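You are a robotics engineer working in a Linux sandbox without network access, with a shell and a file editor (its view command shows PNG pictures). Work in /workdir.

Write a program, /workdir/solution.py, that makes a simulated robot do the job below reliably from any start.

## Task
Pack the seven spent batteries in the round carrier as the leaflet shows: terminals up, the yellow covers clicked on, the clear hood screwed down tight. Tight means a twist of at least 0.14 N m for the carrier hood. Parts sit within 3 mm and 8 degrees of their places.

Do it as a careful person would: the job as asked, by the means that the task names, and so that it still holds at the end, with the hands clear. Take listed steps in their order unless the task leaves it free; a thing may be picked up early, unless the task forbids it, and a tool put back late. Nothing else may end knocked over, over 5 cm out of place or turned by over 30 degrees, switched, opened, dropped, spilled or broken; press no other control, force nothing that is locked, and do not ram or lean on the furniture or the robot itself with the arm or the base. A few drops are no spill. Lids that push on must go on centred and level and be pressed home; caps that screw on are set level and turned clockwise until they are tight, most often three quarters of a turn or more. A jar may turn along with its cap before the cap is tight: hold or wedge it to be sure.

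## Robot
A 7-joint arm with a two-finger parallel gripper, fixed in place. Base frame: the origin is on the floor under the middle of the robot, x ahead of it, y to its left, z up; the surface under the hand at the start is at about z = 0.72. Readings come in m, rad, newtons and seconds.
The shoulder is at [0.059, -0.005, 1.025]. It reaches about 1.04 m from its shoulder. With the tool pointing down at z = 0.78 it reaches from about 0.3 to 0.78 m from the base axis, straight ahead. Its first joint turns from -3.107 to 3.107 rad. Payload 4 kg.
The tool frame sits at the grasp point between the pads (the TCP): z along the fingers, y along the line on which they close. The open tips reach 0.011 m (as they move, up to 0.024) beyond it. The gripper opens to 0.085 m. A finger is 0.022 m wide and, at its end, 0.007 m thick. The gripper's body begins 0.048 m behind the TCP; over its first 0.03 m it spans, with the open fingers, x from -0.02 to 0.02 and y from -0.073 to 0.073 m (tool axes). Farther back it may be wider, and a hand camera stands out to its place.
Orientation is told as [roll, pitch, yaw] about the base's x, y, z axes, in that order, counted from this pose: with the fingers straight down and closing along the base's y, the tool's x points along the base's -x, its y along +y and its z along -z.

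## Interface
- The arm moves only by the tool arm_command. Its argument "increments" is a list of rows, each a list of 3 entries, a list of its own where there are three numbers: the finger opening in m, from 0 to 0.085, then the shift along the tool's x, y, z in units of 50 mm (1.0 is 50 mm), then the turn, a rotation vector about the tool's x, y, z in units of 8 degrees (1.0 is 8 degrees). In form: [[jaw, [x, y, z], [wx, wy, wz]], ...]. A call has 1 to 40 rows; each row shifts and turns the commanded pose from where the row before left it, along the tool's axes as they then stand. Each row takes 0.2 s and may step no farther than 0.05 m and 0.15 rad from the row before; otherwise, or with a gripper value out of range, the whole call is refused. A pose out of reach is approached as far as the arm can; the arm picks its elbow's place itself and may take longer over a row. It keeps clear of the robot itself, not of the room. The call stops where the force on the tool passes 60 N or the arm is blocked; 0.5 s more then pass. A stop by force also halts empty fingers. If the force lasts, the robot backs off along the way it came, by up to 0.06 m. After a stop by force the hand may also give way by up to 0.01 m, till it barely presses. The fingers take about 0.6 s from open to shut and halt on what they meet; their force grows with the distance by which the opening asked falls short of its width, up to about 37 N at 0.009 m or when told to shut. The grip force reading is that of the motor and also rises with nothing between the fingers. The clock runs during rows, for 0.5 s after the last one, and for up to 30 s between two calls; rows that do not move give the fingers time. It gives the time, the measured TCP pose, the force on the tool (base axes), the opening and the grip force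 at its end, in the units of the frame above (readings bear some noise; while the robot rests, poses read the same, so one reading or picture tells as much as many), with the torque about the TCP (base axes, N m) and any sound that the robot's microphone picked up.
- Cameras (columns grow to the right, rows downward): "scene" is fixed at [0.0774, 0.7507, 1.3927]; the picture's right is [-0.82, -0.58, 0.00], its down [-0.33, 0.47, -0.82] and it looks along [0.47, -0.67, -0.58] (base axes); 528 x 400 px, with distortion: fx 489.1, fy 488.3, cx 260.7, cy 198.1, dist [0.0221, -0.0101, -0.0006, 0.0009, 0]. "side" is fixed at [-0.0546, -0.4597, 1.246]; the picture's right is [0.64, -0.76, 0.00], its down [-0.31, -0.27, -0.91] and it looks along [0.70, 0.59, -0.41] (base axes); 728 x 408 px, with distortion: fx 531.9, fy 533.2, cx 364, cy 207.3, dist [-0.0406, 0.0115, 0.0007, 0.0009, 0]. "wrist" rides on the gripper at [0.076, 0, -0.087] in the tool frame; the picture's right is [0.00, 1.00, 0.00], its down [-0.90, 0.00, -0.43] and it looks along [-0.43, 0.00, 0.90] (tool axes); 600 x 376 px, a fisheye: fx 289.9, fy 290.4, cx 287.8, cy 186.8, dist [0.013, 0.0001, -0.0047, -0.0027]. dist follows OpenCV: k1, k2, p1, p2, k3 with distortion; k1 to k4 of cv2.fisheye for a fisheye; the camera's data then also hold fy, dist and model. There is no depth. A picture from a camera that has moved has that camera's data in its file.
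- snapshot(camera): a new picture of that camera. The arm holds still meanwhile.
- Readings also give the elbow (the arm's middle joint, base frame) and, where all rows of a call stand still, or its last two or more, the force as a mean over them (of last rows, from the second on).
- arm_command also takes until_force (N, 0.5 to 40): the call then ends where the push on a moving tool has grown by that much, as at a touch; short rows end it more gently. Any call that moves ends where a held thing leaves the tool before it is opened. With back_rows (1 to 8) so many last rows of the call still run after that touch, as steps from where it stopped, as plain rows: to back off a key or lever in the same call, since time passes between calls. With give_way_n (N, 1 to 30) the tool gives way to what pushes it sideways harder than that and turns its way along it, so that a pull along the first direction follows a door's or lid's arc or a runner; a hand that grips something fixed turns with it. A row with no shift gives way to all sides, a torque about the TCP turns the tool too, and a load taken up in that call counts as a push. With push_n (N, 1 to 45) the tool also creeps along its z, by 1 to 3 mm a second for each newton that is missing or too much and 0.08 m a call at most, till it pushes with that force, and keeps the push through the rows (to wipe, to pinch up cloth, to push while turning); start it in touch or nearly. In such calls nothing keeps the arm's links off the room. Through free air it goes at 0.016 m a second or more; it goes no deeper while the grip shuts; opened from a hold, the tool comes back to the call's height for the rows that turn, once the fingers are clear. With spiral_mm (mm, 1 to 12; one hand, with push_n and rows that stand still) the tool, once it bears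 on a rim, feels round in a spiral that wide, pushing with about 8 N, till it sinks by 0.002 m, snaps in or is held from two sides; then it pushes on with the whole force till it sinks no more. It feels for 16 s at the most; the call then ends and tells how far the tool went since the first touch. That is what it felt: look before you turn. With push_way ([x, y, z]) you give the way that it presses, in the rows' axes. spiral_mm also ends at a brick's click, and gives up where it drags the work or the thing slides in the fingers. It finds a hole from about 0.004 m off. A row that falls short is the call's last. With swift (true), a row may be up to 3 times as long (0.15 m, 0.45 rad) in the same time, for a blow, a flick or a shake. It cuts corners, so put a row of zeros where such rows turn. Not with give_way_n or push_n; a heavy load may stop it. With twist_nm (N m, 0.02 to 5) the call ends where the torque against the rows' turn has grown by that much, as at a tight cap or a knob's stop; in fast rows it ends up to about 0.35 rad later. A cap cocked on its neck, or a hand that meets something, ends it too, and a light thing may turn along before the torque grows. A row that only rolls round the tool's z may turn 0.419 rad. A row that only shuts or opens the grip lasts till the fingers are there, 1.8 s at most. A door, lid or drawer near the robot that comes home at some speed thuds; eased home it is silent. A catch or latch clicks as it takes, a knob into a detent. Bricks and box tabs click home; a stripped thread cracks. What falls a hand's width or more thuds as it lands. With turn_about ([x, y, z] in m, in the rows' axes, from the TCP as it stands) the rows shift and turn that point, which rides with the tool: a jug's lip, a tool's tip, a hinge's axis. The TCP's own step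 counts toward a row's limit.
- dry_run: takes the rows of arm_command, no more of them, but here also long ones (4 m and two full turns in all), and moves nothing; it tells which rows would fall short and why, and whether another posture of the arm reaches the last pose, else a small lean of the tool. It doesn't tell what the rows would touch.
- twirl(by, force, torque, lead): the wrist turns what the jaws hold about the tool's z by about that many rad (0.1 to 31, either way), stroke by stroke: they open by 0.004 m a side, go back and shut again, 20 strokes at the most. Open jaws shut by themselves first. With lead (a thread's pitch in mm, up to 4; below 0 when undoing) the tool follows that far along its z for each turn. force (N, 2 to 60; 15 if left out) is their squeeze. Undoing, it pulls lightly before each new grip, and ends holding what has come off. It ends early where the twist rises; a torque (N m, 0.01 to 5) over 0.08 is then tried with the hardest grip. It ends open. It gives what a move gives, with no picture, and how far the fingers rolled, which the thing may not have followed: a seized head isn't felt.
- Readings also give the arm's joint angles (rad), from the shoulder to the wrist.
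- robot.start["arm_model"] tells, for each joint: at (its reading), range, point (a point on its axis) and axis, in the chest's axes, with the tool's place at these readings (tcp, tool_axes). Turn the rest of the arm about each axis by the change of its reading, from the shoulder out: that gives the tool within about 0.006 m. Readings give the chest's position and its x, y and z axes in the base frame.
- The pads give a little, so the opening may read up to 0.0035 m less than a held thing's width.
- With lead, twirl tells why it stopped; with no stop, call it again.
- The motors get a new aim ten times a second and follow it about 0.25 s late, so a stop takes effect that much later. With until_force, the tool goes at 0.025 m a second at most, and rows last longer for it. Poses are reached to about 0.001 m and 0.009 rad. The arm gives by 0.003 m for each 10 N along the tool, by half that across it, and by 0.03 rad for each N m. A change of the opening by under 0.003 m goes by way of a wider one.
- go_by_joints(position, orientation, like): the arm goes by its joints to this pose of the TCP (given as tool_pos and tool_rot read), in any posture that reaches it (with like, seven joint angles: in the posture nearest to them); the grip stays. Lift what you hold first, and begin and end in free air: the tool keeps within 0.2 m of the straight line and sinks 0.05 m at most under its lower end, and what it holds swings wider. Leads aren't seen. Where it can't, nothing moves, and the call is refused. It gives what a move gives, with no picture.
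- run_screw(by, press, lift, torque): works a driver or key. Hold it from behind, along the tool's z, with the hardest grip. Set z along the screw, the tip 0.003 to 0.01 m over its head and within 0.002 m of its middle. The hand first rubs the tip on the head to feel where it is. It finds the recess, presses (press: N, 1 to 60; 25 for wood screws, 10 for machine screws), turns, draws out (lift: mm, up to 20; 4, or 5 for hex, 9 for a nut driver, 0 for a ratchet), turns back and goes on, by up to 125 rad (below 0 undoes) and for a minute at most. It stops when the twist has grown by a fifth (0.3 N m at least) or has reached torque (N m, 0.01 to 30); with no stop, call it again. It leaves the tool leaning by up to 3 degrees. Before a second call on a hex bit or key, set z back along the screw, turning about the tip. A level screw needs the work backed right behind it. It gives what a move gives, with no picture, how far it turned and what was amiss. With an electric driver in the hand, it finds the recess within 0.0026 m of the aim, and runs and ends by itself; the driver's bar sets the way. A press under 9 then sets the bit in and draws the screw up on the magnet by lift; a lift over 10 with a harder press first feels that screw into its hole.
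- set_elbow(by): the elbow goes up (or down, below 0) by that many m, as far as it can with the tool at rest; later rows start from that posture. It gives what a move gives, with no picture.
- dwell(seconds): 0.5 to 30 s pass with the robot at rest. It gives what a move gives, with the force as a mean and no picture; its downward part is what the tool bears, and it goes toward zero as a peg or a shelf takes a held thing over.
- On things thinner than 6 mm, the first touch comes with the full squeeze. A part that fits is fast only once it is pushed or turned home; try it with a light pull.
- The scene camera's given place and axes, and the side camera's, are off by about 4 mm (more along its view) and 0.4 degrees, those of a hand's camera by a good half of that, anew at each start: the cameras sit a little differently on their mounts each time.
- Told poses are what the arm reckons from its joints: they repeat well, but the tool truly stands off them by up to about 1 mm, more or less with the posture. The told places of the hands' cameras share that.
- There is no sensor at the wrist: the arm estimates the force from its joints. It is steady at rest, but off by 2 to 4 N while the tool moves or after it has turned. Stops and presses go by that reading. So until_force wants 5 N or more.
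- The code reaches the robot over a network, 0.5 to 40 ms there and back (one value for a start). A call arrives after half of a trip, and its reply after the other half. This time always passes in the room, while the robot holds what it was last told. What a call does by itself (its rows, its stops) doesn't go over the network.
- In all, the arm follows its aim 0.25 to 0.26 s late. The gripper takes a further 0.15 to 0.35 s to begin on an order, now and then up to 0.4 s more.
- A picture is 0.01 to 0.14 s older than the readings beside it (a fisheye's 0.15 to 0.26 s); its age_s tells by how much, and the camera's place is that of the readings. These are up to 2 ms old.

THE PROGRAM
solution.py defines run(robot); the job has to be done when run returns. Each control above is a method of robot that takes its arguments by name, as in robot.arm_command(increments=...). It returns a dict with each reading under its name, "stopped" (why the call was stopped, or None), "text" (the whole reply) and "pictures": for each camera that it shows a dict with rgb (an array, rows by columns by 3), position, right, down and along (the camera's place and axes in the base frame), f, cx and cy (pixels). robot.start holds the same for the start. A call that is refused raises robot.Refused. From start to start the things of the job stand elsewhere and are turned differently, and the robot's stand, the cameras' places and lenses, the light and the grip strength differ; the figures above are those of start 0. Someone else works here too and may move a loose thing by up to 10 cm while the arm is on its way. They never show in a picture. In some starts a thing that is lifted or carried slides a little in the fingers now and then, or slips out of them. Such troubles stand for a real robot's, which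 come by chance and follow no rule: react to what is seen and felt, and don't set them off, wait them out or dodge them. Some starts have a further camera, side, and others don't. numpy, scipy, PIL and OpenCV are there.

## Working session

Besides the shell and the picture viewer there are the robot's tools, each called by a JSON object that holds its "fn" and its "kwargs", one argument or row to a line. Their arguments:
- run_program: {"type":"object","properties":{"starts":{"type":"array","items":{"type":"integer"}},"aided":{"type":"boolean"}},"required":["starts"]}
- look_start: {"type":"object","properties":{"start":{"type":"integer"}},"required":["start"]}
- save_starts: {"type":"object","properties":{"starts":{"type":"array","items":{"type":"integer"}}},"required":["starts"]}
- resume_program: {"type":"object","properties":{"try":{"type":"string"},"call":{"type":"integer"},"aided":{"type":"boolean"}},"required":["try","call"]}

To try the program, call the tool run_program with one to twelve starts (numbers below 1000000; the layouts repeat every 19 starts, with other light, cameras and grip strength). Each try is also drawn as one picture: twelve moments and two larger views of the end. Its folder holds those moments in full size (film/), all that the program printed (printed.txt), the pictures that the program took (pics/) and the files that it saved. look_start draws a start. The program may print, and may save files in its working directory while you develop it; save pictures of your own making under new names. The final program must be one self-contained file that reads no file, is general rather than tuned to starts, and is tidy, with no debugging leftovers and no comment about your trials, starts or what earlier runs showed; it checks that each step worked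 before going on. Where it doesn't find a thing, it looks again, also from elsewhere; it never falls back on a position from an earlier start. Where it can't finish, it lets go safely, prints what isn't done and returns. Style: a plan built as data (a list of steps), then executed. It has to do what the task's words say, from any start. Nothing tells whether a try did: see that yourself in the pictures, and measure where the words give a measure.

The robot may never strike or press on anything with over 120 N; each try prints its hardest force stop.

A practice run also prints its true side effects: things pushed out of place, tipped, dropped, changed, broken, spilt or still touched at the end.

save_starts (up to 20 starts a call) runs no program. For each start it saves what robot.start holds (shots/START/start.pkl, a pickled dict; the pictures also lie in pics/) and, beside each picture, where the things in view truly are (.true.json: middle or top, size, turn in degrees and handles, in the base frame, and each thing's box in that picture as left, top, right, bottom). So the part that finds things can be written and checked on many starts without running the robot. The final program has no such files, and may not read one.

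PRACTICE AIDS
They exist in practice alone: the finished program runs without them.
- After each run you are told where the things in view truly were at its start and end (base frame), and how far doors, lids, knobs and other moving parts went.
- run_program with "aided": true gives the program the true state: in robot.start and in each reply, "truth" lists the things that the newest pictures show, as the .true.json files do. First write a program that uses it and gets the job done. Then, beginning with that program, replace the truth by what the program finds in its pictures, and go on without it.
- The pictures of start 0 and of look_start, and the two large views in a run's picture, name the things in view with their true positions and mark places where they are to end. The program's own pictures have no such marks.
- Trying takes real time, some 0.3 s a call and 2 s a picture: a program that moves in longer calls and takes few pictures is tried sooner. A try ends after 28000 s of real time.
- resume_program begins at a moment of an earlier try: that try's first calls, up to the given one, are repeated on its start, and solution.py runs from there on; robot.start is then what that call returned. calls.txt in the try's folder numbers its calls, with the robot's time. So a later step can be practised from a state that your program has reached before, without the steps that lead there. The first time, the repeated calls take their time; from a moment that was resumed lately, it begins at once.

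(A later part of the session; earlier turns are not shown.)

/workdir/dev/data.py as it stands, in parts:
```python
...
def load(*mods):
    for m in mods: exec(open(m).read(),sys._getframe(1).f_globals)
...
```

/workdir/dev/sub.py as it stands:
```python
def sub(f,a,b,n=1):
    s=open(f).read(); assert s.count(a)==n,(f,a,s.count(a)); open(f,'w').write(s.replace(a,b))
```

View /workdir/runs/024_start124/film.png

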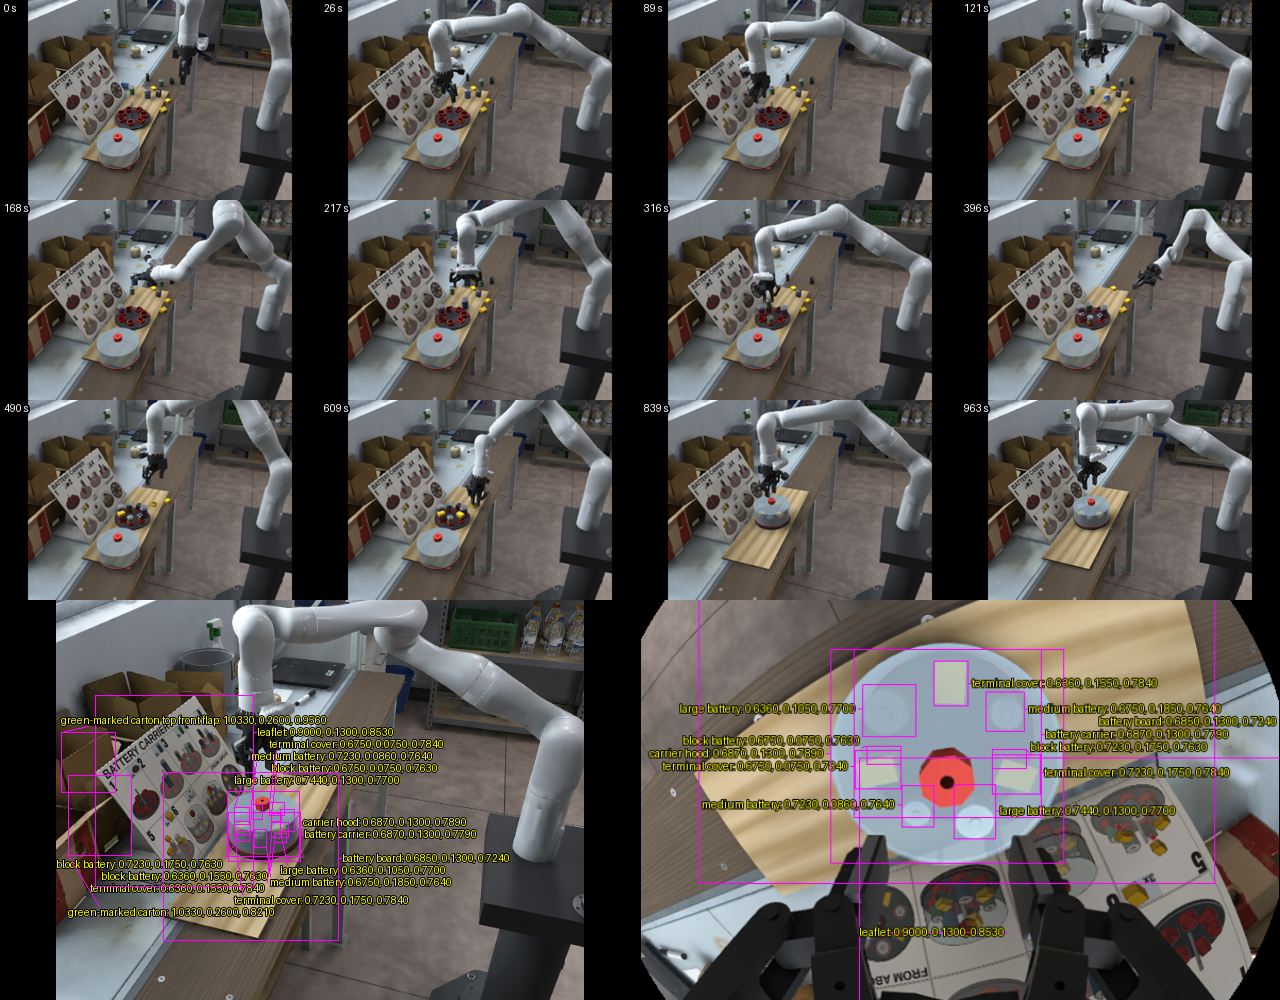

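```bash
cd /workdir/dev; cat ../runs/024_start125/pics/$(ls ../runs/024_start125/pics | grep json | tail -1) | head -c 900; echo
cat > nubs.py <<'E'
import sys,glob,json,numpy as np,cv2
run=sys.argv[1]; tiles=[]
for d in sorted(glob.glob(f'/workdir/runs/{run}_start*')):
    fs=sorted(glob.glob(d+'/pics/*_wrist.json'))
    J=[json.load(open(f)) for f in fs]
    last=J[-1]
    # carrier centre: tool over the knob in the last picture
    r,dn,al=(np.array(last[k]) for k in('right','down','along'))
    z=-0.43*dn+0.90*al; x=-0.9*dn-0.43*al
    c=np.array(last['position'])-0.076*x+0.087*z; c[2]=0.775
    best=[]
    for i,j in list(enumerate(J))[-24:]:
        p=np.array(j['position']); v=c-p; dist=np.linalg.norm(v)
        sl=np.degrees(np.arccos(-v[2]/dist)); off=np.degrees(np.arccos(v@np.array(j['along'])/dist))
        if 0.17<dist<0.25 and off<13 and sl>22: best.append((i,sl))
    row=[]
    for i,sl in best[:2] if len(best)<=2 else best[-2:]:
        j=J[i]; v=c-np.array(j['position']); q=np.array([v@j['right'],v@j['down'],v@j['along']])
        th=np.arctan2(np.hypot(q[0],q[1]),q[2]); u=np.array([j['cx'],j['cy']])+j['f']*th*q[:2]/np.hypot(q[0],q[1])
        im=cv2.imread(fs[i].replace('.json','.png')); im=cv2.getRectSubPix(im,(250,230),tuple(map(float,u)))
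        im=cv2.resize(im,None,fx=1.6,fy=1.6,interpolation=cv2.INTER_CUBIC)
        cv2.putText(im,d.split('start')[-1]+' #'+fs[i].split('/')[-1][:3],(4,18),0,0.6,(0,255,255),2); row.append(im)
    while len(row)<2: row.append(np.zeros((368,400,3),np.uint8))
    tiles+=row
while len(tiles)%4: tiles.append(np.zeros_like(tiles[0]))
cv2.imwrite('/workdir/v/a.png',np.vstack([np.hstack(tiles[i:i+4]) for i in range(0,len(tiles),4)]))
E
python nubs.py 024
```

```text
{"position": [0.5589, 0.1984, 0.9657], "right": [0.9422, -0.3348, 0.0045], "down": [-0.3044, -0.8512, 0.4275], "along": [-0.1394, -0.4043, -0.904], "f": 289.9, "cx": 287.8, "cy": 186.8, "fy": 290.4, "dist": [0.013, 0.0001, -0.0047, -0.0027], "model": "fisheye", "age_s": 0.17}/workdir/dev/nubs.py:14: RuntimeWarning: invalid value encountered in arccos
  sl=np.degrees(np.arccos(-v[2]/dist)); off=np.degrees(np.arccos(v@np.array(j['along'])/dist))
```

View /workdir/v/a.png

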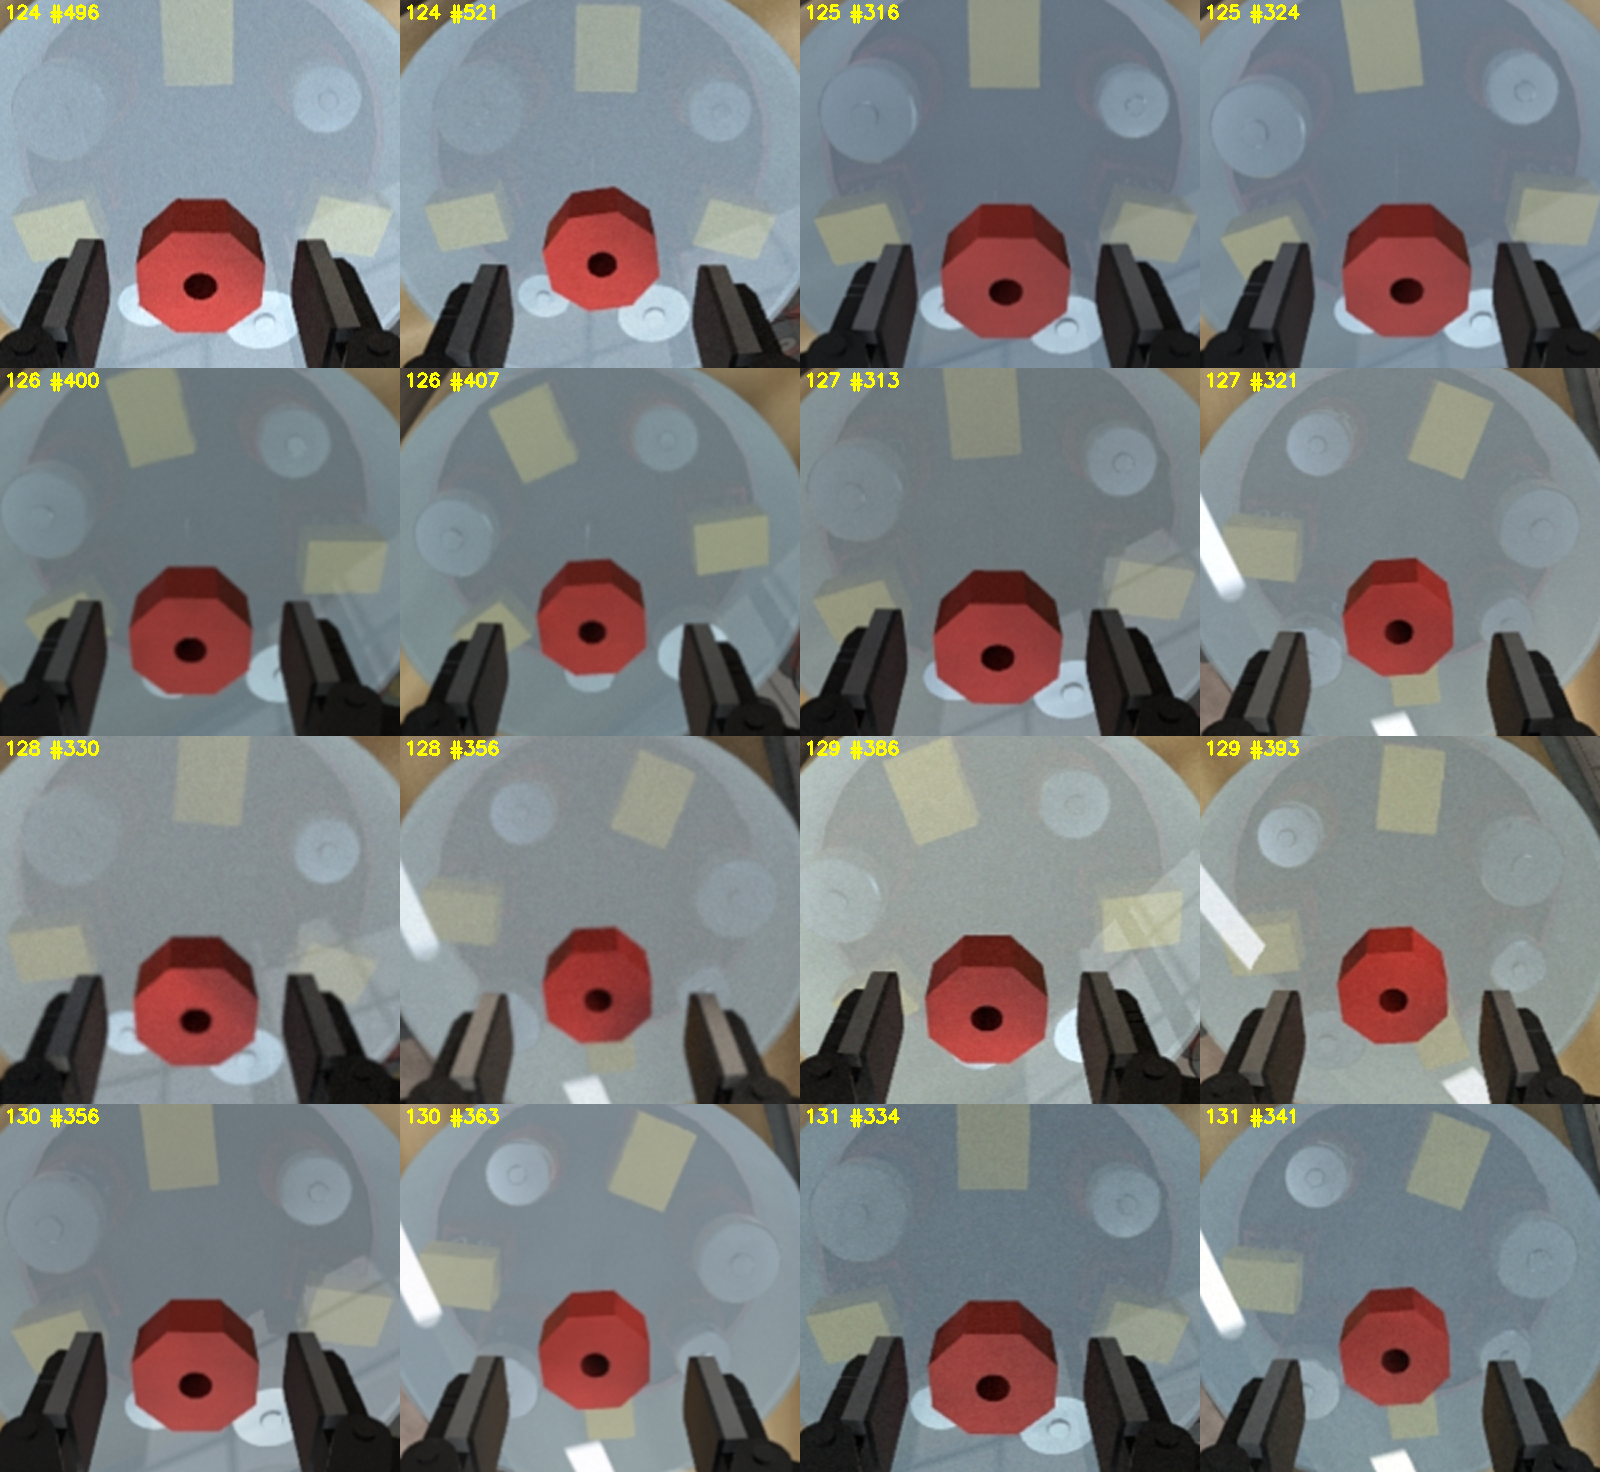

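```bash
cd /workdir/dev; python - <<'E'
from sub import sub
sub('nubs.py',"if 0.17<dist<0.25 and off<13 and sl>22: best.append((i,sl))","tz=-0.43*np.array(j['down'])+0.9*np.array(j['along'])\n        if 0.17<dist<0.27 and off<13 and sl>22 and tz[2]/np.linalg.norm(tz)>-0.995: best.append((i,sl))")
sub('nubs.py',"[-24:]","[-28:]")
E
python nubs.py 024 2>/dev/null
```

```text
(no output)
```

View /workdir/v/a.png

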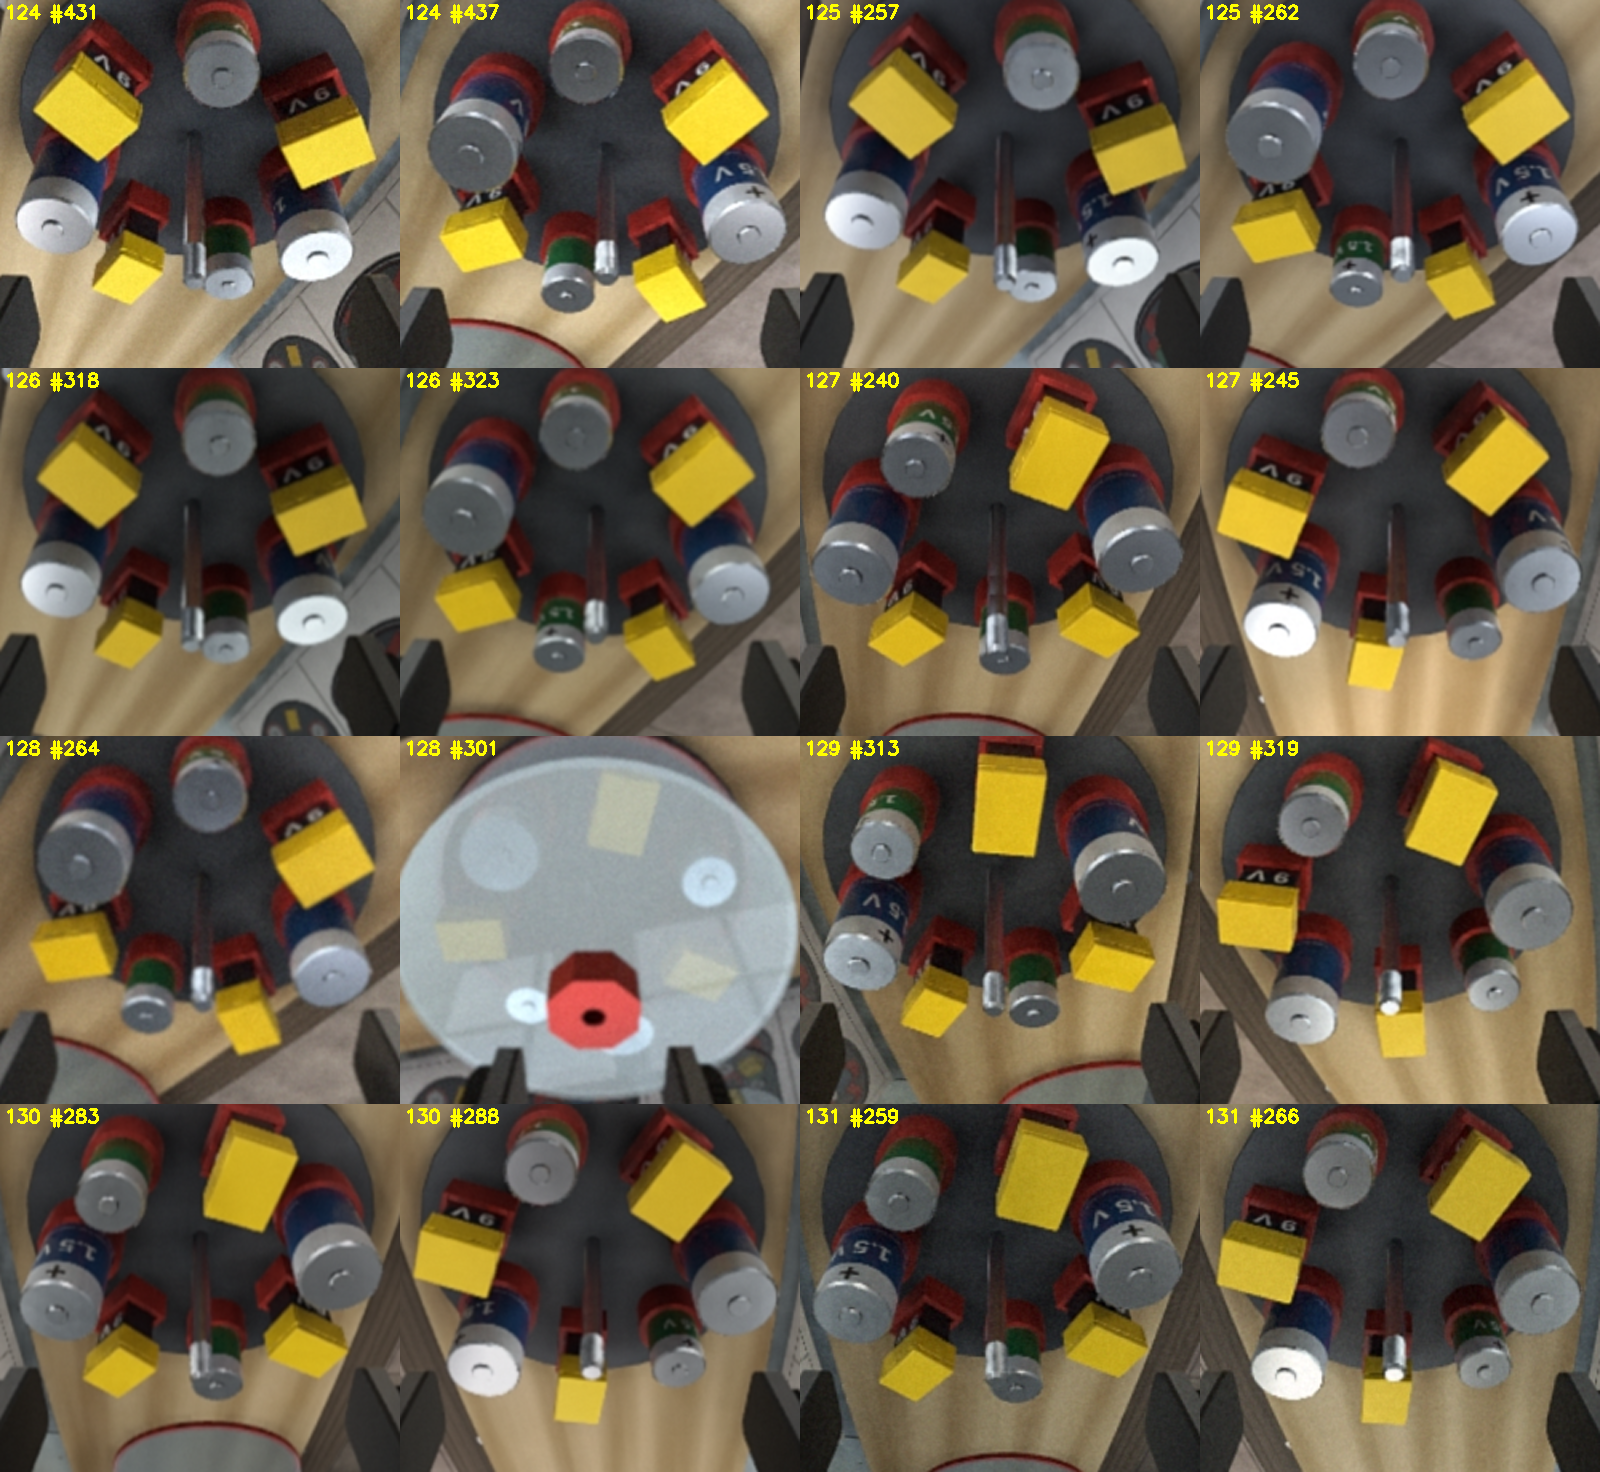

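{"fn": "run_program", "kwargs": {
  "starts": [132,133,134,135,136,137,138,139]
}}

```text
start 132: the program ran to its end; ended at 556 s after 303 calls; force stops 0; side effects: none; picture: runs/025_start132/film.png
truly, at the start (base frame, m): large battery middle [0.667, -0.217, 0.76], turned -51.0 degrees; block battery middle [0.565, -0.315, 0.744], turned 18.0 degrees; medium battery middle [0.524, -0.262, 0.733], turned 179.0 degrees; block battery middle [0.495, -0.302, 0.744], turned 44.0 degrees; large battery middle [0.66, -0.151, 0.76], turned -171.0 degrees; block battery middle [0.559, -0.046, 0.753], turned -114.0 degrees; medium battery middle [0.589, -0.091, 0.754], turned 79.0 degrees; terminal cover middle [0.74, -0.207, 0.728], turned 161.0 degrees; terminal cover middle [0.468, -0.188, 0.733], turned -178.0 degrees; terminal cover middle [0.605, -0.182, 0.737], turned 46.0 degrees; carrier hood middle [0.577, 0.357, 0.779], turned 94.0 degrees; battery carrier middle [0.585, 0.08, 0.779], turned -90.0 degrees; battery board middle [0.585, 0.08, 0.724], turned -90.0 degrees; leaflet middle [0.8, 0.08, 0.853], turned -90.0 degrees
truly, at the end (base frame, m): large battery middle [0.535, 0.055, 0.77], turned 18.0 degrees; block battery middle [0.535, 0.105, 0.763], turned 154.0 degrees; medium battery middle [0.622, 0.036, 0.764], turned 12.0 degrees; block battery middle [0.574, 0.025, 0.763], turned 77.0 degrees; large battery middle [0.644, 0.081, 0.77], turned -66.0 degrees; block battery middle [0.622, 0.125, 0.763], turned -129.0 degrees; medium battery middle [0.574, 0.136, 0.764], turned 152.0 degrees; terminal cover middle [0.535, 0.105, 0.784], turned 155.0 degrees; terminal cover middle [0.574, 0.025, 0.784], turned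 -103.0 degrees; terminal cover middle [0.622, 0.125, 0.784], turned 51.0 degrees; carrier hood middle [0.586, 0.08, 0.789], turned 69.0 degrees; battery carrier middle [0.586, 0.08, 0.779], turned -90.0 degrees; battery board middle [0.585, 0.08, 0.724], turned -90.0 degrees; leaflet middle [0.8, 0.08, 0.853], turned -90.0 degrees; green-marked carton top front flap middle [0.933, 0.21, 0.956], turned to -1.0 degrees (shut 90.0, open 0.0); foil-lined carton middle [0.954, 0.044, 0.801], turned -93.0 degrees
truly, parts that move: red carton top front flap turns from 90 (shut) to 0 (open) degrees: -52.8 at the start, -52.8 to -52.8 on the way, -52.8 at the end; green-marked carton top front flap turns from 90 (shut) to 0 (open) degrees: -1 at the start, -1 to -1 on the way, -1 at the end; plain carton top front flap turns from 90 (shut) to 0 (open) degrees: 2 at the start, 2 to 2 on the way, 2 at the end; small carton top front flap turns from 90 (shut) to 0 (open) degrees: 48.2 at the start, 48.2 to 48.2 on the way, 48.2 at the end; plain carton tape length turns from 0 (shut) to 165 (open) degrees: -90 at the start, -90 to -90 on the way, -90 at the end; small carton tape length turns from 0 (shut) to 165 (open) degrees: -90 at the start, -90 to -90 on the way, -90 at the end; small carton tape length turns from 0 (shut) to 165 (open) degrees: -90 at the start, -90 to -90 on the way, -90 at the end; small carton tape length turns from 0 (shut) to 165 (open) degrees: -0 at the start, -0 to -0 on the way, -0 at the end
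The carrier is packed and its hood is tight.

start 133: the program ran to its end; ended at 586 s after 307 calls; force stops 0; side effects: none; picture: runs/025_start133/film.png
truly, at the start (base frame, m): large battery middle [0.536, -0.015, 0.76], turned 144.0 degrees; block battery middle [0.557, -0.193, 0.744], turned 67.0 degrees; medium battery middle [0.601, -0.161, 0.745], turned 98.0 degrees; block battery middle [0.511, 0.117, 0.744], turned -174.0 degrees; large battery middle [0.62, 0.035, 0.76], turned -175.0 degrees; block battery middle [0.736, -0.108, 0.753], turned 89.0 degrees; medium battery middle [0.65, -0.088, 0.754], turned 54.0 degrees; terminal cover middle [0.757, -0.178, 0.728], turned -64.0 degrees; terminal cover middle [0.525, -0.078, 0.735], turned 27.0 degrees; terminal cover middle [0.526, -0.137, 0.732], turned 167.0 degrees; carrier hood middle [0.595, 0.421, 0.779], turned -165.0 degrees; battery carrier middle [0.635, 0.18, 0.779], turned -90.0 degrees; battery board middle [0.635, 0.18, 0.724], turned -90.0 degrees; leaflet middle [0.85, 0.18, 0.853], turned -90.0 degrees
truly, at the end (base frame, m): large battery middle [0.694, 0.181, 0.77], turned -140.0 degrees; block battery middle [0.625, 0.125, 0.763], turned 77.0 degrees; medium battery middle [0.673, 0.136, 0.764], turned 123.0 degrees; block battery middle [0.586, 0.206, 0.763], turned 154.0 degrees; large battery middle [0.585, 0.156, 0.77], turned 48.0 degrees; block battery middle [0.673, 0.225, 0.763], turned 51.0 degrees; medium battery middle [0.625, 0.236, 0.764], turned 157.0 degrees; terminal cover middle [0.673, 0.225, 0.784], turned 51.0 degrees; terminal cover middle [0.586, 0.206, 0.784], turned -26.0 degrees; terminal cover middle [0.625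, 0.125, 0.784], turned -103.0 degrees; carrier hood middle [0.637, 0.181, 0.789], turned -172.0 degrees; battery carrier middle [0.637, 0.181, 0.779], turned -90.0 degrees; battery board middle [0.635, 0.18, 0.724], turned -90.0 degrees; leaflet middle [0.85, 0.18, 0.853], turned -90.0 degrees; foil-lined carton top front flap middle [0.984, 0.145, 0.905], turned to -35.1 degrees (shut 90.0, open 0.0); green-marked carton top front flap middle [0.983, 0.31, 0.956], turned to -1.0 degrees (shut 90.0, open 0.0)
truly, parts that move: red carton top front flap turns from 90 (shut) to 0 (open) degrees: -52.8 at the start, -52.8 to -52.8 on the way, -52.8 at the end; green-marked carton top front flap turns from 90 (shut) to 0 (open) degrees: -1 at the start, -1 to -1 on the way, -1 at the end; plain carton top front flap turns from 90 (shut) to 0 (open) degrees: 2 at the start, 2 to 2 on the way, 2 at the end; foil-lined carton top front flap turns from 90 (shut) to 0 (open) degrees: -35.1 at the start, -35.1 to -35.1 on the way, -35.1 at the end; small carton top front flap turns from 90 (shut) to 0 (open) degrees: 48.2 at the start, 48.2 to 48.2 on the way, 48.2 at the end; small carton tape length turns from 0 (shut) to 165 (open) degrees: -90 at the start, -90 to -90 on the way, -90 at the end; plain carton tape length turns from 0 (shut) to 165 (open) degrees: -90 at the start, -90 to -90 on the way, -90 at the end; green-marked carton tape length turns from 0 (shut) to 165 (open) degrees: -90 at the start, -90 to -90 on the way, -90 at the end
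Could not put a large battery into socket 1 this time: the large slipped out of the fingers.
The carrier is packed and its hood is tight.

start 134: the program ran to its end; ended at 534 s after 281 calls; force stops 0; side effects: none; picture: runs/025_start134/film.png
truly, at the start (base frame, m): large battery middle [0.535, -0.1, 0.76], turned 36.0 degrees; block battery middle [0.517, -0.246, 0.744], turned -15.0 degrees; medium battery middle [0.672, -0.208, 0.754], turned 61.0 degrees; block battery middle [0.585, -0.126, 0.753], turned -91.0 degrees; large battery middle [0.779, -0.197, 0.751], turned 134.0 degrees; block battery middle [0.522, 0.227, 0.753], turned 2.0 degrees; medium battery middle [0.624, -0.043, 0.754], turned 74.0 degrees; terminal cover middle [0.739, -0.253, 0.728], turned -168.0 degrees; terminal cover middle [0.472, -0.163, 0.735], turned -50.0 degrees; terminal cover middle [0.604, -0.302, 0.728], turned 136.0 degrees; carrier hood middle [0.57, 0.384, 0.779], turned -76.0 degrees
truly, at the end (base frame, m): large battery middle [0.643, 0.079, 0.77], turned 81.0 degrees; block battery middle [0.574, 0.024, 0.763], turned 77.0 degrees; medium battery middle [0.622, 0.035, 0.764], turned 84.0 degrees; block battery middle [0.622, 0.124, 0.763], turned -130.0 degrees; large battery middle [0.535, 0.055, 0.77], turned 114.0 degrees; block battery middle [0.535, 0.105, 0.763], turned -27.0 degrees; medium battery middle [0.573, 0.136, 0.764], turned 121.0 degrees; terminal cover middle [0.535, 0.105, 0.784], turned 153.0 degrees; terminal cover middle [0.574, 0.024, 0.784], turned 77.0 degrees; terminal cover middle [0.622, 0.124, 0.784], turned -130.0 degrees; carrier hood middle [0.586, 0.08, 0.789], turned -112.0 degrees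; battery carrier middle [0.586, 0.08, 0.779], turned -90.0 degrees; battery board middle [0.585, 0.08, 0.724], turned -90.0 degrees; leaflet middle [0.8, 0.08, 0.853], turned -90.0 degrees; foil-lined carton top front flap middle [0.934, 0.045, 0.905], turned to -35.1 degrees (shut 90.0, open 0.0); green-marked carton top front flap middle [0.933, 0.21, 0.956], turned to -1.0 degrees (shut 90.0, open 0.0)
truly, parts that move: red carton top front flap turns from 90 (shut) to 0 (open) degrees: -52.8 at the start, -52.8 to -52.8 on the way, -52.8 at the end; green-marked carton top front flap turns from 90 (shut) to 0 (open) degrees: -1 at the start, -1 to -1 on the way, -1 at the end; plain carton top front flap turns from 90 (shut) to 0 (open) degrees: 2 at the start, 2 to 2 on the way, 2 at the end; foil-lined carton top front flap turns from 90 (shut) to 0 (open) degrees: -35.1 at the start, -35.1 to -35.1 on the way, -35.1 at the end; small carton top front flap turns from 90 (shut) to 0 (open) degrees: 48.2 at the start, 48.2 to 48.2 on the way, 48.2 at the end; small carton tape length turns from 0 (shut) to 165 (open) degrees: -90 at the start, -90 to -90 on the way, -90 at the end; plain carton tape length turns from 0 (shut) to 165 (open) degrees: -90 at the start, -90 to -90 on the way, -90 at the end; plain carton top right flap turns from 90 (shut) to 0 (open) degrees: 1.2 at the start, 1.2 to 1.2 on the way, 1.2 at the end
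Could not put a large battery into socket 5 this time: the large is no longer where it was seen.
The carrier is packed and its hood is tight.

start 135: the program ran to its end; ended at 645 s after 332 calls; force stops 0; side effects: none; picture: runs/025_start135/film.png
truly, at the start (base frame, m): large battery middle [0.691, -0.119, 0.76], turned -26.0 degrees; block battery middle [0.782, -0.262, 0.733], turned -7.0 degrees; medium battery middle [0.768, -0.316, 0.745], turned -62.0 degrees; block battery middle [0.561, 0.015, 0.744], turned -37.0 degrees; large battery middle [0.763, -0.054, 0.76], turned 8.0 degrees; block battery middle [0.564, -0.259, 0.744], turned 103.0 degrees; medium battery middle [0.565, 0.189, 0.745], turned 123.0 degrees; terminal cover middle [0.658, -0.323, 0.728], turned -24.0 degrees; terminal cover middle [0.564, -0.161, 0.733], turned -62.0 degrees; terminal cover middle [0.614, -0.249, 0.728], turned -144.0 degrees; carrier hood middle [0.685, 0.288, 0.779], turned -90.0 degrees; battery carrier middle [0.685, 0.08, 0.779], turned -90.0 degrees; battery board middle [0.685, 0.08, 0.724], turned -90.0 degrees; leaflet middle [0.908, 0.071, 0.853], turned -90.0 degrees
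truly, at the end (base frame, m): large battery middle [0.741, 0.078, 0.77], turned 61.0 degrees; block battery middle [0.672, 0.023, 0.763], turned 77.0 degrees; medium battery middle [0.721, 0.034, 0.764], turned -69.0 degrees; block battery middle [0.634, 0.103, 0.763], turned -25.0 degrees; large battery middle [0.633, 0.053, 0.77], turned 65.0 degrees; block battery middle [0.721, 0.123, 0.763], turned 51.0 degrees; medium battery middle [0.672, 0.134, 0.764], turned 30.0 degrees; terminal cover middle [0.721, 0.123, 0.784], turned 51.0 degrees; terminal cover middle [0.672, 0.023, 0.784], turned 77.0 degrees; terminal cover middle [0.634, 0.103, 0.784], turned -25.0 degrees; carrier hood middle [0.685, 0.078, 0.789], turned -112.0 degrees; battery carrier middle [0.685, 0.078, 0.779], turned -90.0 degrees; battery board middle [0.684, 0.079, 0.724], turned -90.0 degrees; leaflet middle [0.908, 0.071, 0.853], turned -90.0 degrees; green-marked carton top front flap middle [1.033, 0.211, 0.956], turned to -1.0 degrees (shut 90.0, open 0.0); green-marked carton middle [1.033, 0.211, 0.821], turned -93.0 degrees
truly, parts that move: red carton top front flap turns from 90 (shut) to 0 (open) degrees: -52.8 at the start, -52.8 to -52.8 on the way, -52.8 at the end; green-marked carton top front flap turns from 90 (shut) to 0 (open) degrees: -1 at the start, -1 to -1 on the way, -1 at the end; plain carton top front flap turns from 90 (shut) to 0 (open) degrees: 2 at the start, 2 to 2 on the way, 2 at the end; small carton top front flap turns from 90 (shut) to 0 (open) degrees: 48.2 at the start, 48.2 to 48.2 on the way, 48.2 at the end; small carton tape length turns from 0 (shut) to 165 (open) degrees: -90 at the start, -90 to -90 on the way, -90 at the end; plain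 carton tape length turns from 0 (shut) to 165 (open) degrees: -90 at the start, -90 to -90 on the way, -90 at the end; green-marked carton tape length turns from 0 (shut) to 165 (open) degrees: -90 at the start, -90 to -90 on the way, -90 at the end; small carton far side panel turns from 0 (shut) to 88 (open) degrees: 0 at the start, 0 to 0 on the way, 0 at the end
Could not put a large battery into socket 1 this time: the fingers did not close on the large.
Could not put a medium battery into socket 7 this time: the medium is no longer where it was seen.
The carrier is packed and its hood is tight.

start 136: the program ran to its end; ended at 528 s after 294 calls; force stops 0; side effects: none; picture: runs/025_start136/film.png
truly, at the start (base frame, m): large battery middle [0.669, -0.014, 0.76], turned 168.0 degrees; block battery middle [0.562, -0.172, 0.744], turned 96.0 degrees; medium battery middle [0.454, -0.024, 0.745], turned 68.0 degrees; block battery middle [0.747, -0.074, 0.744], turned 158.0 degrees; large battery middle [0.457, 0.224, 0.751], turned 4.0 degrees; block battery middle [0.475, -0.141, 0.744], turned -6.0 degrees; medium battery middle [0.817, -0.123, 0.745], turned 111.0 degrees; terminal cover middle [0.649, 0.044, 0.737], turned -30.0 degrees; terminal cover middle [0.633, -0.18, 0.728], turned 16.0 degrees; terminal cover middle [0.546, -0.074, 0.737], turned -76.0 degrees; carrier hood middle [0.579, 0.409, 0.779], turned 8.0 degrees
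truly, at the end (base frame, m): large battery middle [0.644, 0.18, 0.77], turned -137.0 degrees; block battery middle [0.623, 0.225, 0.763], turned 51.0 degrees; medium battery middle [0.575, 0.236, 0.764], turned 141.0 degrees; block battery middle [0.574, 0.125, 0.763], turned -103.0 degrees; large battery middle [0.536, 0.156, 0.77], turned -106.0 degrees; block battery middle [0.536, 0.205, 0.763], turned -26.0 degrees; medium battery middle [0.623, 0.136, 0.764], turned 148.0 degrees; terminal cover middle [0.536, 0.205, 0.784], turned -26.0 degrees; terminal cover middle [0.623, 0.225, 0.784], turned 51.0 degrees; terminal cover middle [0.574, 0.125, 0.784], turned -103.0 degrees; carrier hood middle [0.587, 0.18, 0.789], turned 7.0 degrees; battery carrier middle [0.587, 0.18, 0.779], turned -90.0 degrees; battery board middle [0.585, 0.18, 0.724], turned -90.0 degrees; leaflet middle [0.8, 0.18, 0.853], turned -90.0 degrees; foil-lined carton top front flap middle [0.934, 0.145, 0.905], turned to -35.1 degrees (shut 90.0, open 0.0); green-marked carton top front flap middle [0.933, 0.31, 0.956], turned to -1.0 degrees (shut 90.0, open 0.0)
truly, parts that move: red carton top front flap turns from 90 (shut) to 0 (open) degrees: -52.8 at the start, -52.8 to -52.8 on the way, -52.8 at the end; green-marked carton top front flap turns from 90 (shut) to 0 (open) degrees: -1 at the start, -1 to -1 on the way, -1 at the end; plain carton top front flap turns from 90 (shut) to 0 (open) degrees: 2 at the start, 2 to 2 on the way, 2 at the end; foil-lined carton top front flap turns from 90 (shut) to 0 (open) degrees: -35.1 at the start, -35.1 to -35.1 on the way, -35.1 at the end; small carton top front flap turns from 90 (shut) to 0 (open) degrees: 48.2 at the start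, 48.2 to 48.2 on the way, 48.2 at the end; small carton tape length turns from 0 (shut) to 165 (open) degrees: -90 at the start, -90 to -90 on the way, -90 at the end; plain carton tape length turns from 0 (shut) to 165 (open) degrees: -90 at the start, -90 to -90 on the way, -90 at the end; green-marked carton tape length turns from 0 (shut) to 165 (open) degrees: -90 at the start, -90 to -90 on the way, -90 at the end
The carrier is packed and its hood is tight.

start 137: the program ran to its end; ended at 698 s after 361 calls; force stops 0; side effects: none; picture: runs/025_start137/film.png
truly, at the start (base frame, m): large battery middle [0.765, -0.09, 0.76], turned -100.0 degrees; block battery middle [0.671, -0.316, 0.744], turned -123.0 degrees; medium battery middle [0.566, -0.213, 0.745], turned -98.0 degrees; block battery middle [0.814, -0.28, 0.744], turned -127.0 degrees; large battery middle [0.56, 0.008, 0.751], turned -91.0 degrees; block battery middle [0.735, -0.307, 0.744], turned -161.0 degrees; medium battery middle [0.595, -0.159, 0.754], turned -133.0 degrees; terminal cover middle [0.581, -0.09, 0.737], turned -120.0 degrees; terminal cover middle [0.679, -0.124, 0.737], turned 113.0 degrees; terminal cover middle [0.898, -0.19, 0.728], turned 32.0 degrees; carrier hood middle [0.643, 0.317, 0.779], turned 81.0 degrees; battery carrier middle [0.685, 0.08, 0.779], turned -90.0 degrees; battery board middle [0.685, 0.08, 0.724], turned -90.0 degrees
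truly, at the end (base frame, m): large battery middle [0.635, 0.054, 0.77], turned -60.0 degrees; block battery middle [0.723, 0.124, 0.763], turned -129.0 degrees; medium battery middle [0.722, 0.035, 0.764], turned -59.0 degrees; block battery middle [0.674, 0.023, 0.763], turned -103.0 degrees; large battery middle [0.744, 0.079, 0.77], turned -14.0 degrees; block battery middle [0.636, 0.104, 0.763], turned -26.0 degrees; medium battery middle [0.674, 0.135, 0.764], turned -60.0 degrees; terminal cover middle [0.723, 0.124, 0.784], turned -129.0 degrees; terminal cover middle [0.636, 0.104, 0.784], turned 155.0 degrees; terminal cover middle [0.674, 0.023, 0.784], turned 77.0 degrees; carrier hood middle [0.686, 0.079, 0.789], turned 68.0 degrees; battery carrier middle [0.686, 0.079, 0.779], turned -90.0 degrees; battery board middle [0.685, 0.079, 0.724], turned -90.0 degrees; leaflet middle [0.9, 0.08, 0.853], turned -90.0 degrees; green-marked carton top front flap middle [1.033, 0.21, 0.956], turned to -1.0 degrees (shut 90.0, open 0.0); green-marked carton middle [1.033, 0.21, 0.821], turned -94.0 degrees
truly, parts that move: red carton top front flap turns from 90 (shut) to 0 (open) degrees: -52.8 at the start, -52.8 to -52.8 on the way, -52.8 at the end; green-marked carton top front flap turns from 90 (shut) to 0 (open) degrees: -1 at the start, -1 to -1 on the way, -1 at the end; plain carton top front flap turns from 90 (shut) to 0 (open) degrees: 2 at the start, 2 to 2 on the way, 2 at the end; small carton top front flap turns from 90 (shut) to 0 (open) degrees: 48.2 at the start, 48.2 to 48.2 on the way, 48.2 at the end; small carton tape length turns from 0 (shut) to 165 (open) degrees: -90 at the start, -90 to -90 on the way, -90 at the end; green-marked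 carton tape length turns from 0 (shut) to 165 (open) degrees: -90 at the start, -90 to -90 on the way, -90 at the end; plain carton tape length turns from 0 (shut) to 165 (open) degrees: -90 at the start, -90 to -90 on the way, -90 at the end; small carton top left flap turns from 90 (shut) to 0 (open) degrees: -12 at the start, -12 to -12 on the way, -12 at the end
Could not put a block battery into socket 4 this time: the block is no longer where it was seen.
Could not put a block battery into socket 6 this time: the block is no longer where it was seen.
The carrier is packed and its hood is tight.

start 138: the program ran to its end; ended at 528 s after 287 calls; force stops 0; side effects: none; picture: runs/025_start138/film.png
truly, at the start (base frame, m): large battery middle [0.597, -0.08, 0.76], turned 77.0 degrees; block battery middle [0.455, -0.085, 0.744], turned 85.0 degrees; medium battery middle [0.513, -0.016, 0.754], turned 147.0 degrees; block battery middle [0.505, -0.237, 0.744], turned -95.0 degrees; large battery middle [0.574, 0.009, 0.76], turned -87.0 degrees; block battery middle [0.635, -0.016, 0.753], turned -157.0 degrees; medium battery middle [0.625, -0.267, 0.745], turned -167.0 degrees; terminal cover middle [0.561, -0.228, 0.728], turned 118.0 degrees; terminal cover middle [0.616, -0.208, 0.728], turned 122.0 degrees; terminal cover middle [0.684, -0.153, 0.737], turned 28.0 degrees; carrier hood middle [0.56, 0.407, 0.779], turned 140.0 degrees; battery carrier middle [0.585, 0.13, 0.779], turned -90.0 degrees; battery board middle [0.585, 0.13, 0.724], turned -90.0 degrees; leaflet middle [0.807, 0.112, 0.853], turned -92.0 degrees
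truly, at the end (base frame, m): large battery middle [0.644, 0.131, 0.77], turned 168.0 degrees; block battery middle [0.623, 0.175, 0.763], turned 51.0 degrees; medium battery middle [0.575, 0.187, 0.764], turned 100.0 degrees; block battery middle [0.536, 0.156, 0.763], turned -26.0 degrees; large battery middle [0.535, 0.106, 0.77], turned -47.0 degrees; block battery middle [0.575, 0.076, 0.763], turned -103.0 degrees; medium battery middle [0.623, 0.086, 0.764], turned -174.0 degrees; terminal cover middle [0.575, 0.076, 0.784], turned 77.0 degrees; terminal cover middle [0.536, 0.156, 0.784], turned 154.0 degrees; terminal cover middle [0.623, 0.175, 0.784], turned 51.0 degrees; carrier hood middle [0.587, 0.131, 0.789], turned 142.0 degrees; battery carrier middle [0.587, 0.131, 0.779], turned -90.0 degrees; battery board middle [0.585, 0.13, 0.724], turned -90.0 degrees; leaflet middle [0.807, 0.112, 0.853], turned -92.0 degrees; green-marked carton top front flap middle [0.933, 0.26, 0.956], turned to -1.0 degrees (shut 90.0, open 0.0); green-marked carton middle [0.933, 0.26, 0.821], turned -94.0 degrees
truly, parts that move: red carton top front flap turns from 90 (shut) to 0 (open) degrees: -52.8 at the start, -52.8 to -52.8 on the way, -52.8 at the end; green-marked carton top front flap turns from 90 (shut) to 0 (open) degrees: -1 at the start, -1 to -1 on the way, -1 at the end; plain carton top front flap turns from 90 (shut) to 0 (open) degrees: 2 at the start, 2 to 2 on the way, 2 at the end; small carton top front flap turns from 90 (shut) to 0 (open) degrees: 48.2 at the start, 48.2 to 48.2 on the way, 48.2 at the end; small carton tape length turns from 0 (shut) to 165 (open) degrees: -90 at the start, -90 to -90 on the way, -90 at the end; plain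 carton tape length turns from 0 (shut) to 165 (open) degrees: -90 at the start, -90 to -90 on the way, -90 at the end; green-marked carton tape length turns from 0 (shut) to 165 (open) degrees: -90 at the start, -90 to -90 on the way, -90 at the end; small carton top left flap turns from 90 (shut) to 0 (open) degrees: -12 at the start, -12 to -12 on the way, -12 at the end
The carrier is packed and its hood is tight.

start 139: the program ran to its end; ended at 569 s after 310 calls; force stops 0; side effects: none; picture: runs/025_start139/film.png
truly, at the start (base frame, m): large battery middle [0.702, -0.268, 0.736], turned 180.0 degrees; block battery middle [0.509, -0.21, 0.744], turned 156.0 degrees; medium battery middle [0.564, -0.247, 0.745], turned 41.0 degrees; block battery middle [0.789, -0.227, 0.744], turned -113.0 degrees; large battery middle [0.669, -0.162, 0.76], turned 60.0 degrees; block battery middle [0.532, -0.042, 0.753], turned -123.0 degrees; medium battery middle [0.589, -0.318, 0.745], turned 138.0 degrees; terminal cover middle [0.667, -0.324, 0.728], turned 141.0 degrees; terminal cover middle [0.622, -0.231, 0.735], turned 26.0 degrees; terminal cover middle [0.649, -0.105, 0.737], turned 101.0 degrees; carrier hood middle [0.61, 0.299, 0.779], turned -169.0 degrees; battery carrier middle [0.635, 0.08, 0.779], turned -90.0 degrees; battery board middle [0.635, 0.08, 0.724], turned -90.0 degrees; leaflet middle [0.85, 0.08, 0.853], turned -90.0 degrees
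truly, at the end (base frame, m): large battery middle [0.586, 0.055, 0.77], turned -30.0 degrees; block battery middle [0.586, 0.105, 0.763], turned 155.0 degrees; medium battery middle [0.625, 0.136, 0.764], turned 144.0 degrees; block battery middle [0.625, 0.024, 0.763], turned -103.0 degrees; large battery middle [0.694, 0.08, 0.77], turned 152.0 degrees; block battery middle [0.673, 0.125, 0.763], turned -129.0 degrees; medium battery middle [0.673, 0.036, 0.764], turned 161.0 degrees; terminal cover middle [0.586, 0.105, 0.784], turned 155.0 degrees; terminal cover middle [0.625, 0.024, 0.784], turned 77.0 degrees; terminal cover middle [0.673, 0.125, 0.784], turned 51.0 degrees; carrier hood middle [0.637, 0.08, 0.789], turned 173.0 degrees; battery carrier middle [0.637, 0.08, 0.779], turned -90.0 degrees; battery board middle [0.635, 0.08, 0.724], turned -90.0 degrees; leaflet middle [0.85, 0.08, 0.853], turned -90.0 degrees; foil-lined carton top front flap middle [0.984, 0.045, 0.905], turned to -35.1 degrees (shut 90.0, open 0.0); green-marked carton top front flap middle [0.983, 0.21, 0.956], turned to -1.0 degrees (shut 90.0, open 0.0)
truly, parts that move: red carton top front flap turns from 90 (shut) to 0 (open) degrees: -52.8 at the start, -52.8 to -52.8 on the way, -52.8 at the end; green-marked carton top front flap turns from 90 (shut) to 0 (open) degrees: -1 at the start, -1 to -1 on the way, -1 at the end; plain carton top front flap turns from 90 (shut) to 0 (open) degrees: 2 at the start, 2 to 2 on the way, 2 at the end; foil-lined carton top front flap turns from 90 (shut) to 0 (open) degrees: -35.1 at the start, -35.1 to -35.1 on the way, -35.1 at the end; small carton top front flap turns from 90 (shut) to 0 (open) degrees: 48.2 at the start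, 48.2 to 48.2 on the way, 48.2 at the end; small carton tape length turns from 0 (shut) to 165 (open) degrees: -90 at the start, -90 to -90 on the way, -90 at the end; plain carton tape length turns from 0 (shut) to 165 (open) degrees: -90 at the start, -90 to -90 on the way, -90 at the end; small carton far side panel turns from 0 (shut) to 88 (open) degrees: 0 at the start, 0 to 0 on the way, 0 at the end
Could not put a large battery into socket 1 this time: the large is no longer where it was seen.
The carrier is packed and its hood is tight.
```

```bash
cd /workdir/dev; cmp ../solution.py keep_e17_plain.py && cmp ../solution.py ../runs/025_start139/solution.py && echo same; python nubs.py 025 2>/dev/null; cat ../runs/02[45]_start*/printed.txt | grep -c "slipped"; grep -l slipped ../runs/02[45]_start*/printed.txt | wc -l;  cat ../runs/02[45]_start*/printed.txt | sed 's/.*this time: //' | sort | uniq -c
```

```text
same
12
5
     16 The carrier is packed and its hood is tight.
      3 the block is no longer where it was seen.
      4 the cover slipped out of the fingers.
      1 the fingers did not close on the large.
      1 the hood slipped out of the fingers.
      2 the large is no longer where it was seen.
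      6 the large slipped out of the fingers.
      1 the medium is no longer where it was seen.
      1 the medium slipped out of the fingers.
```

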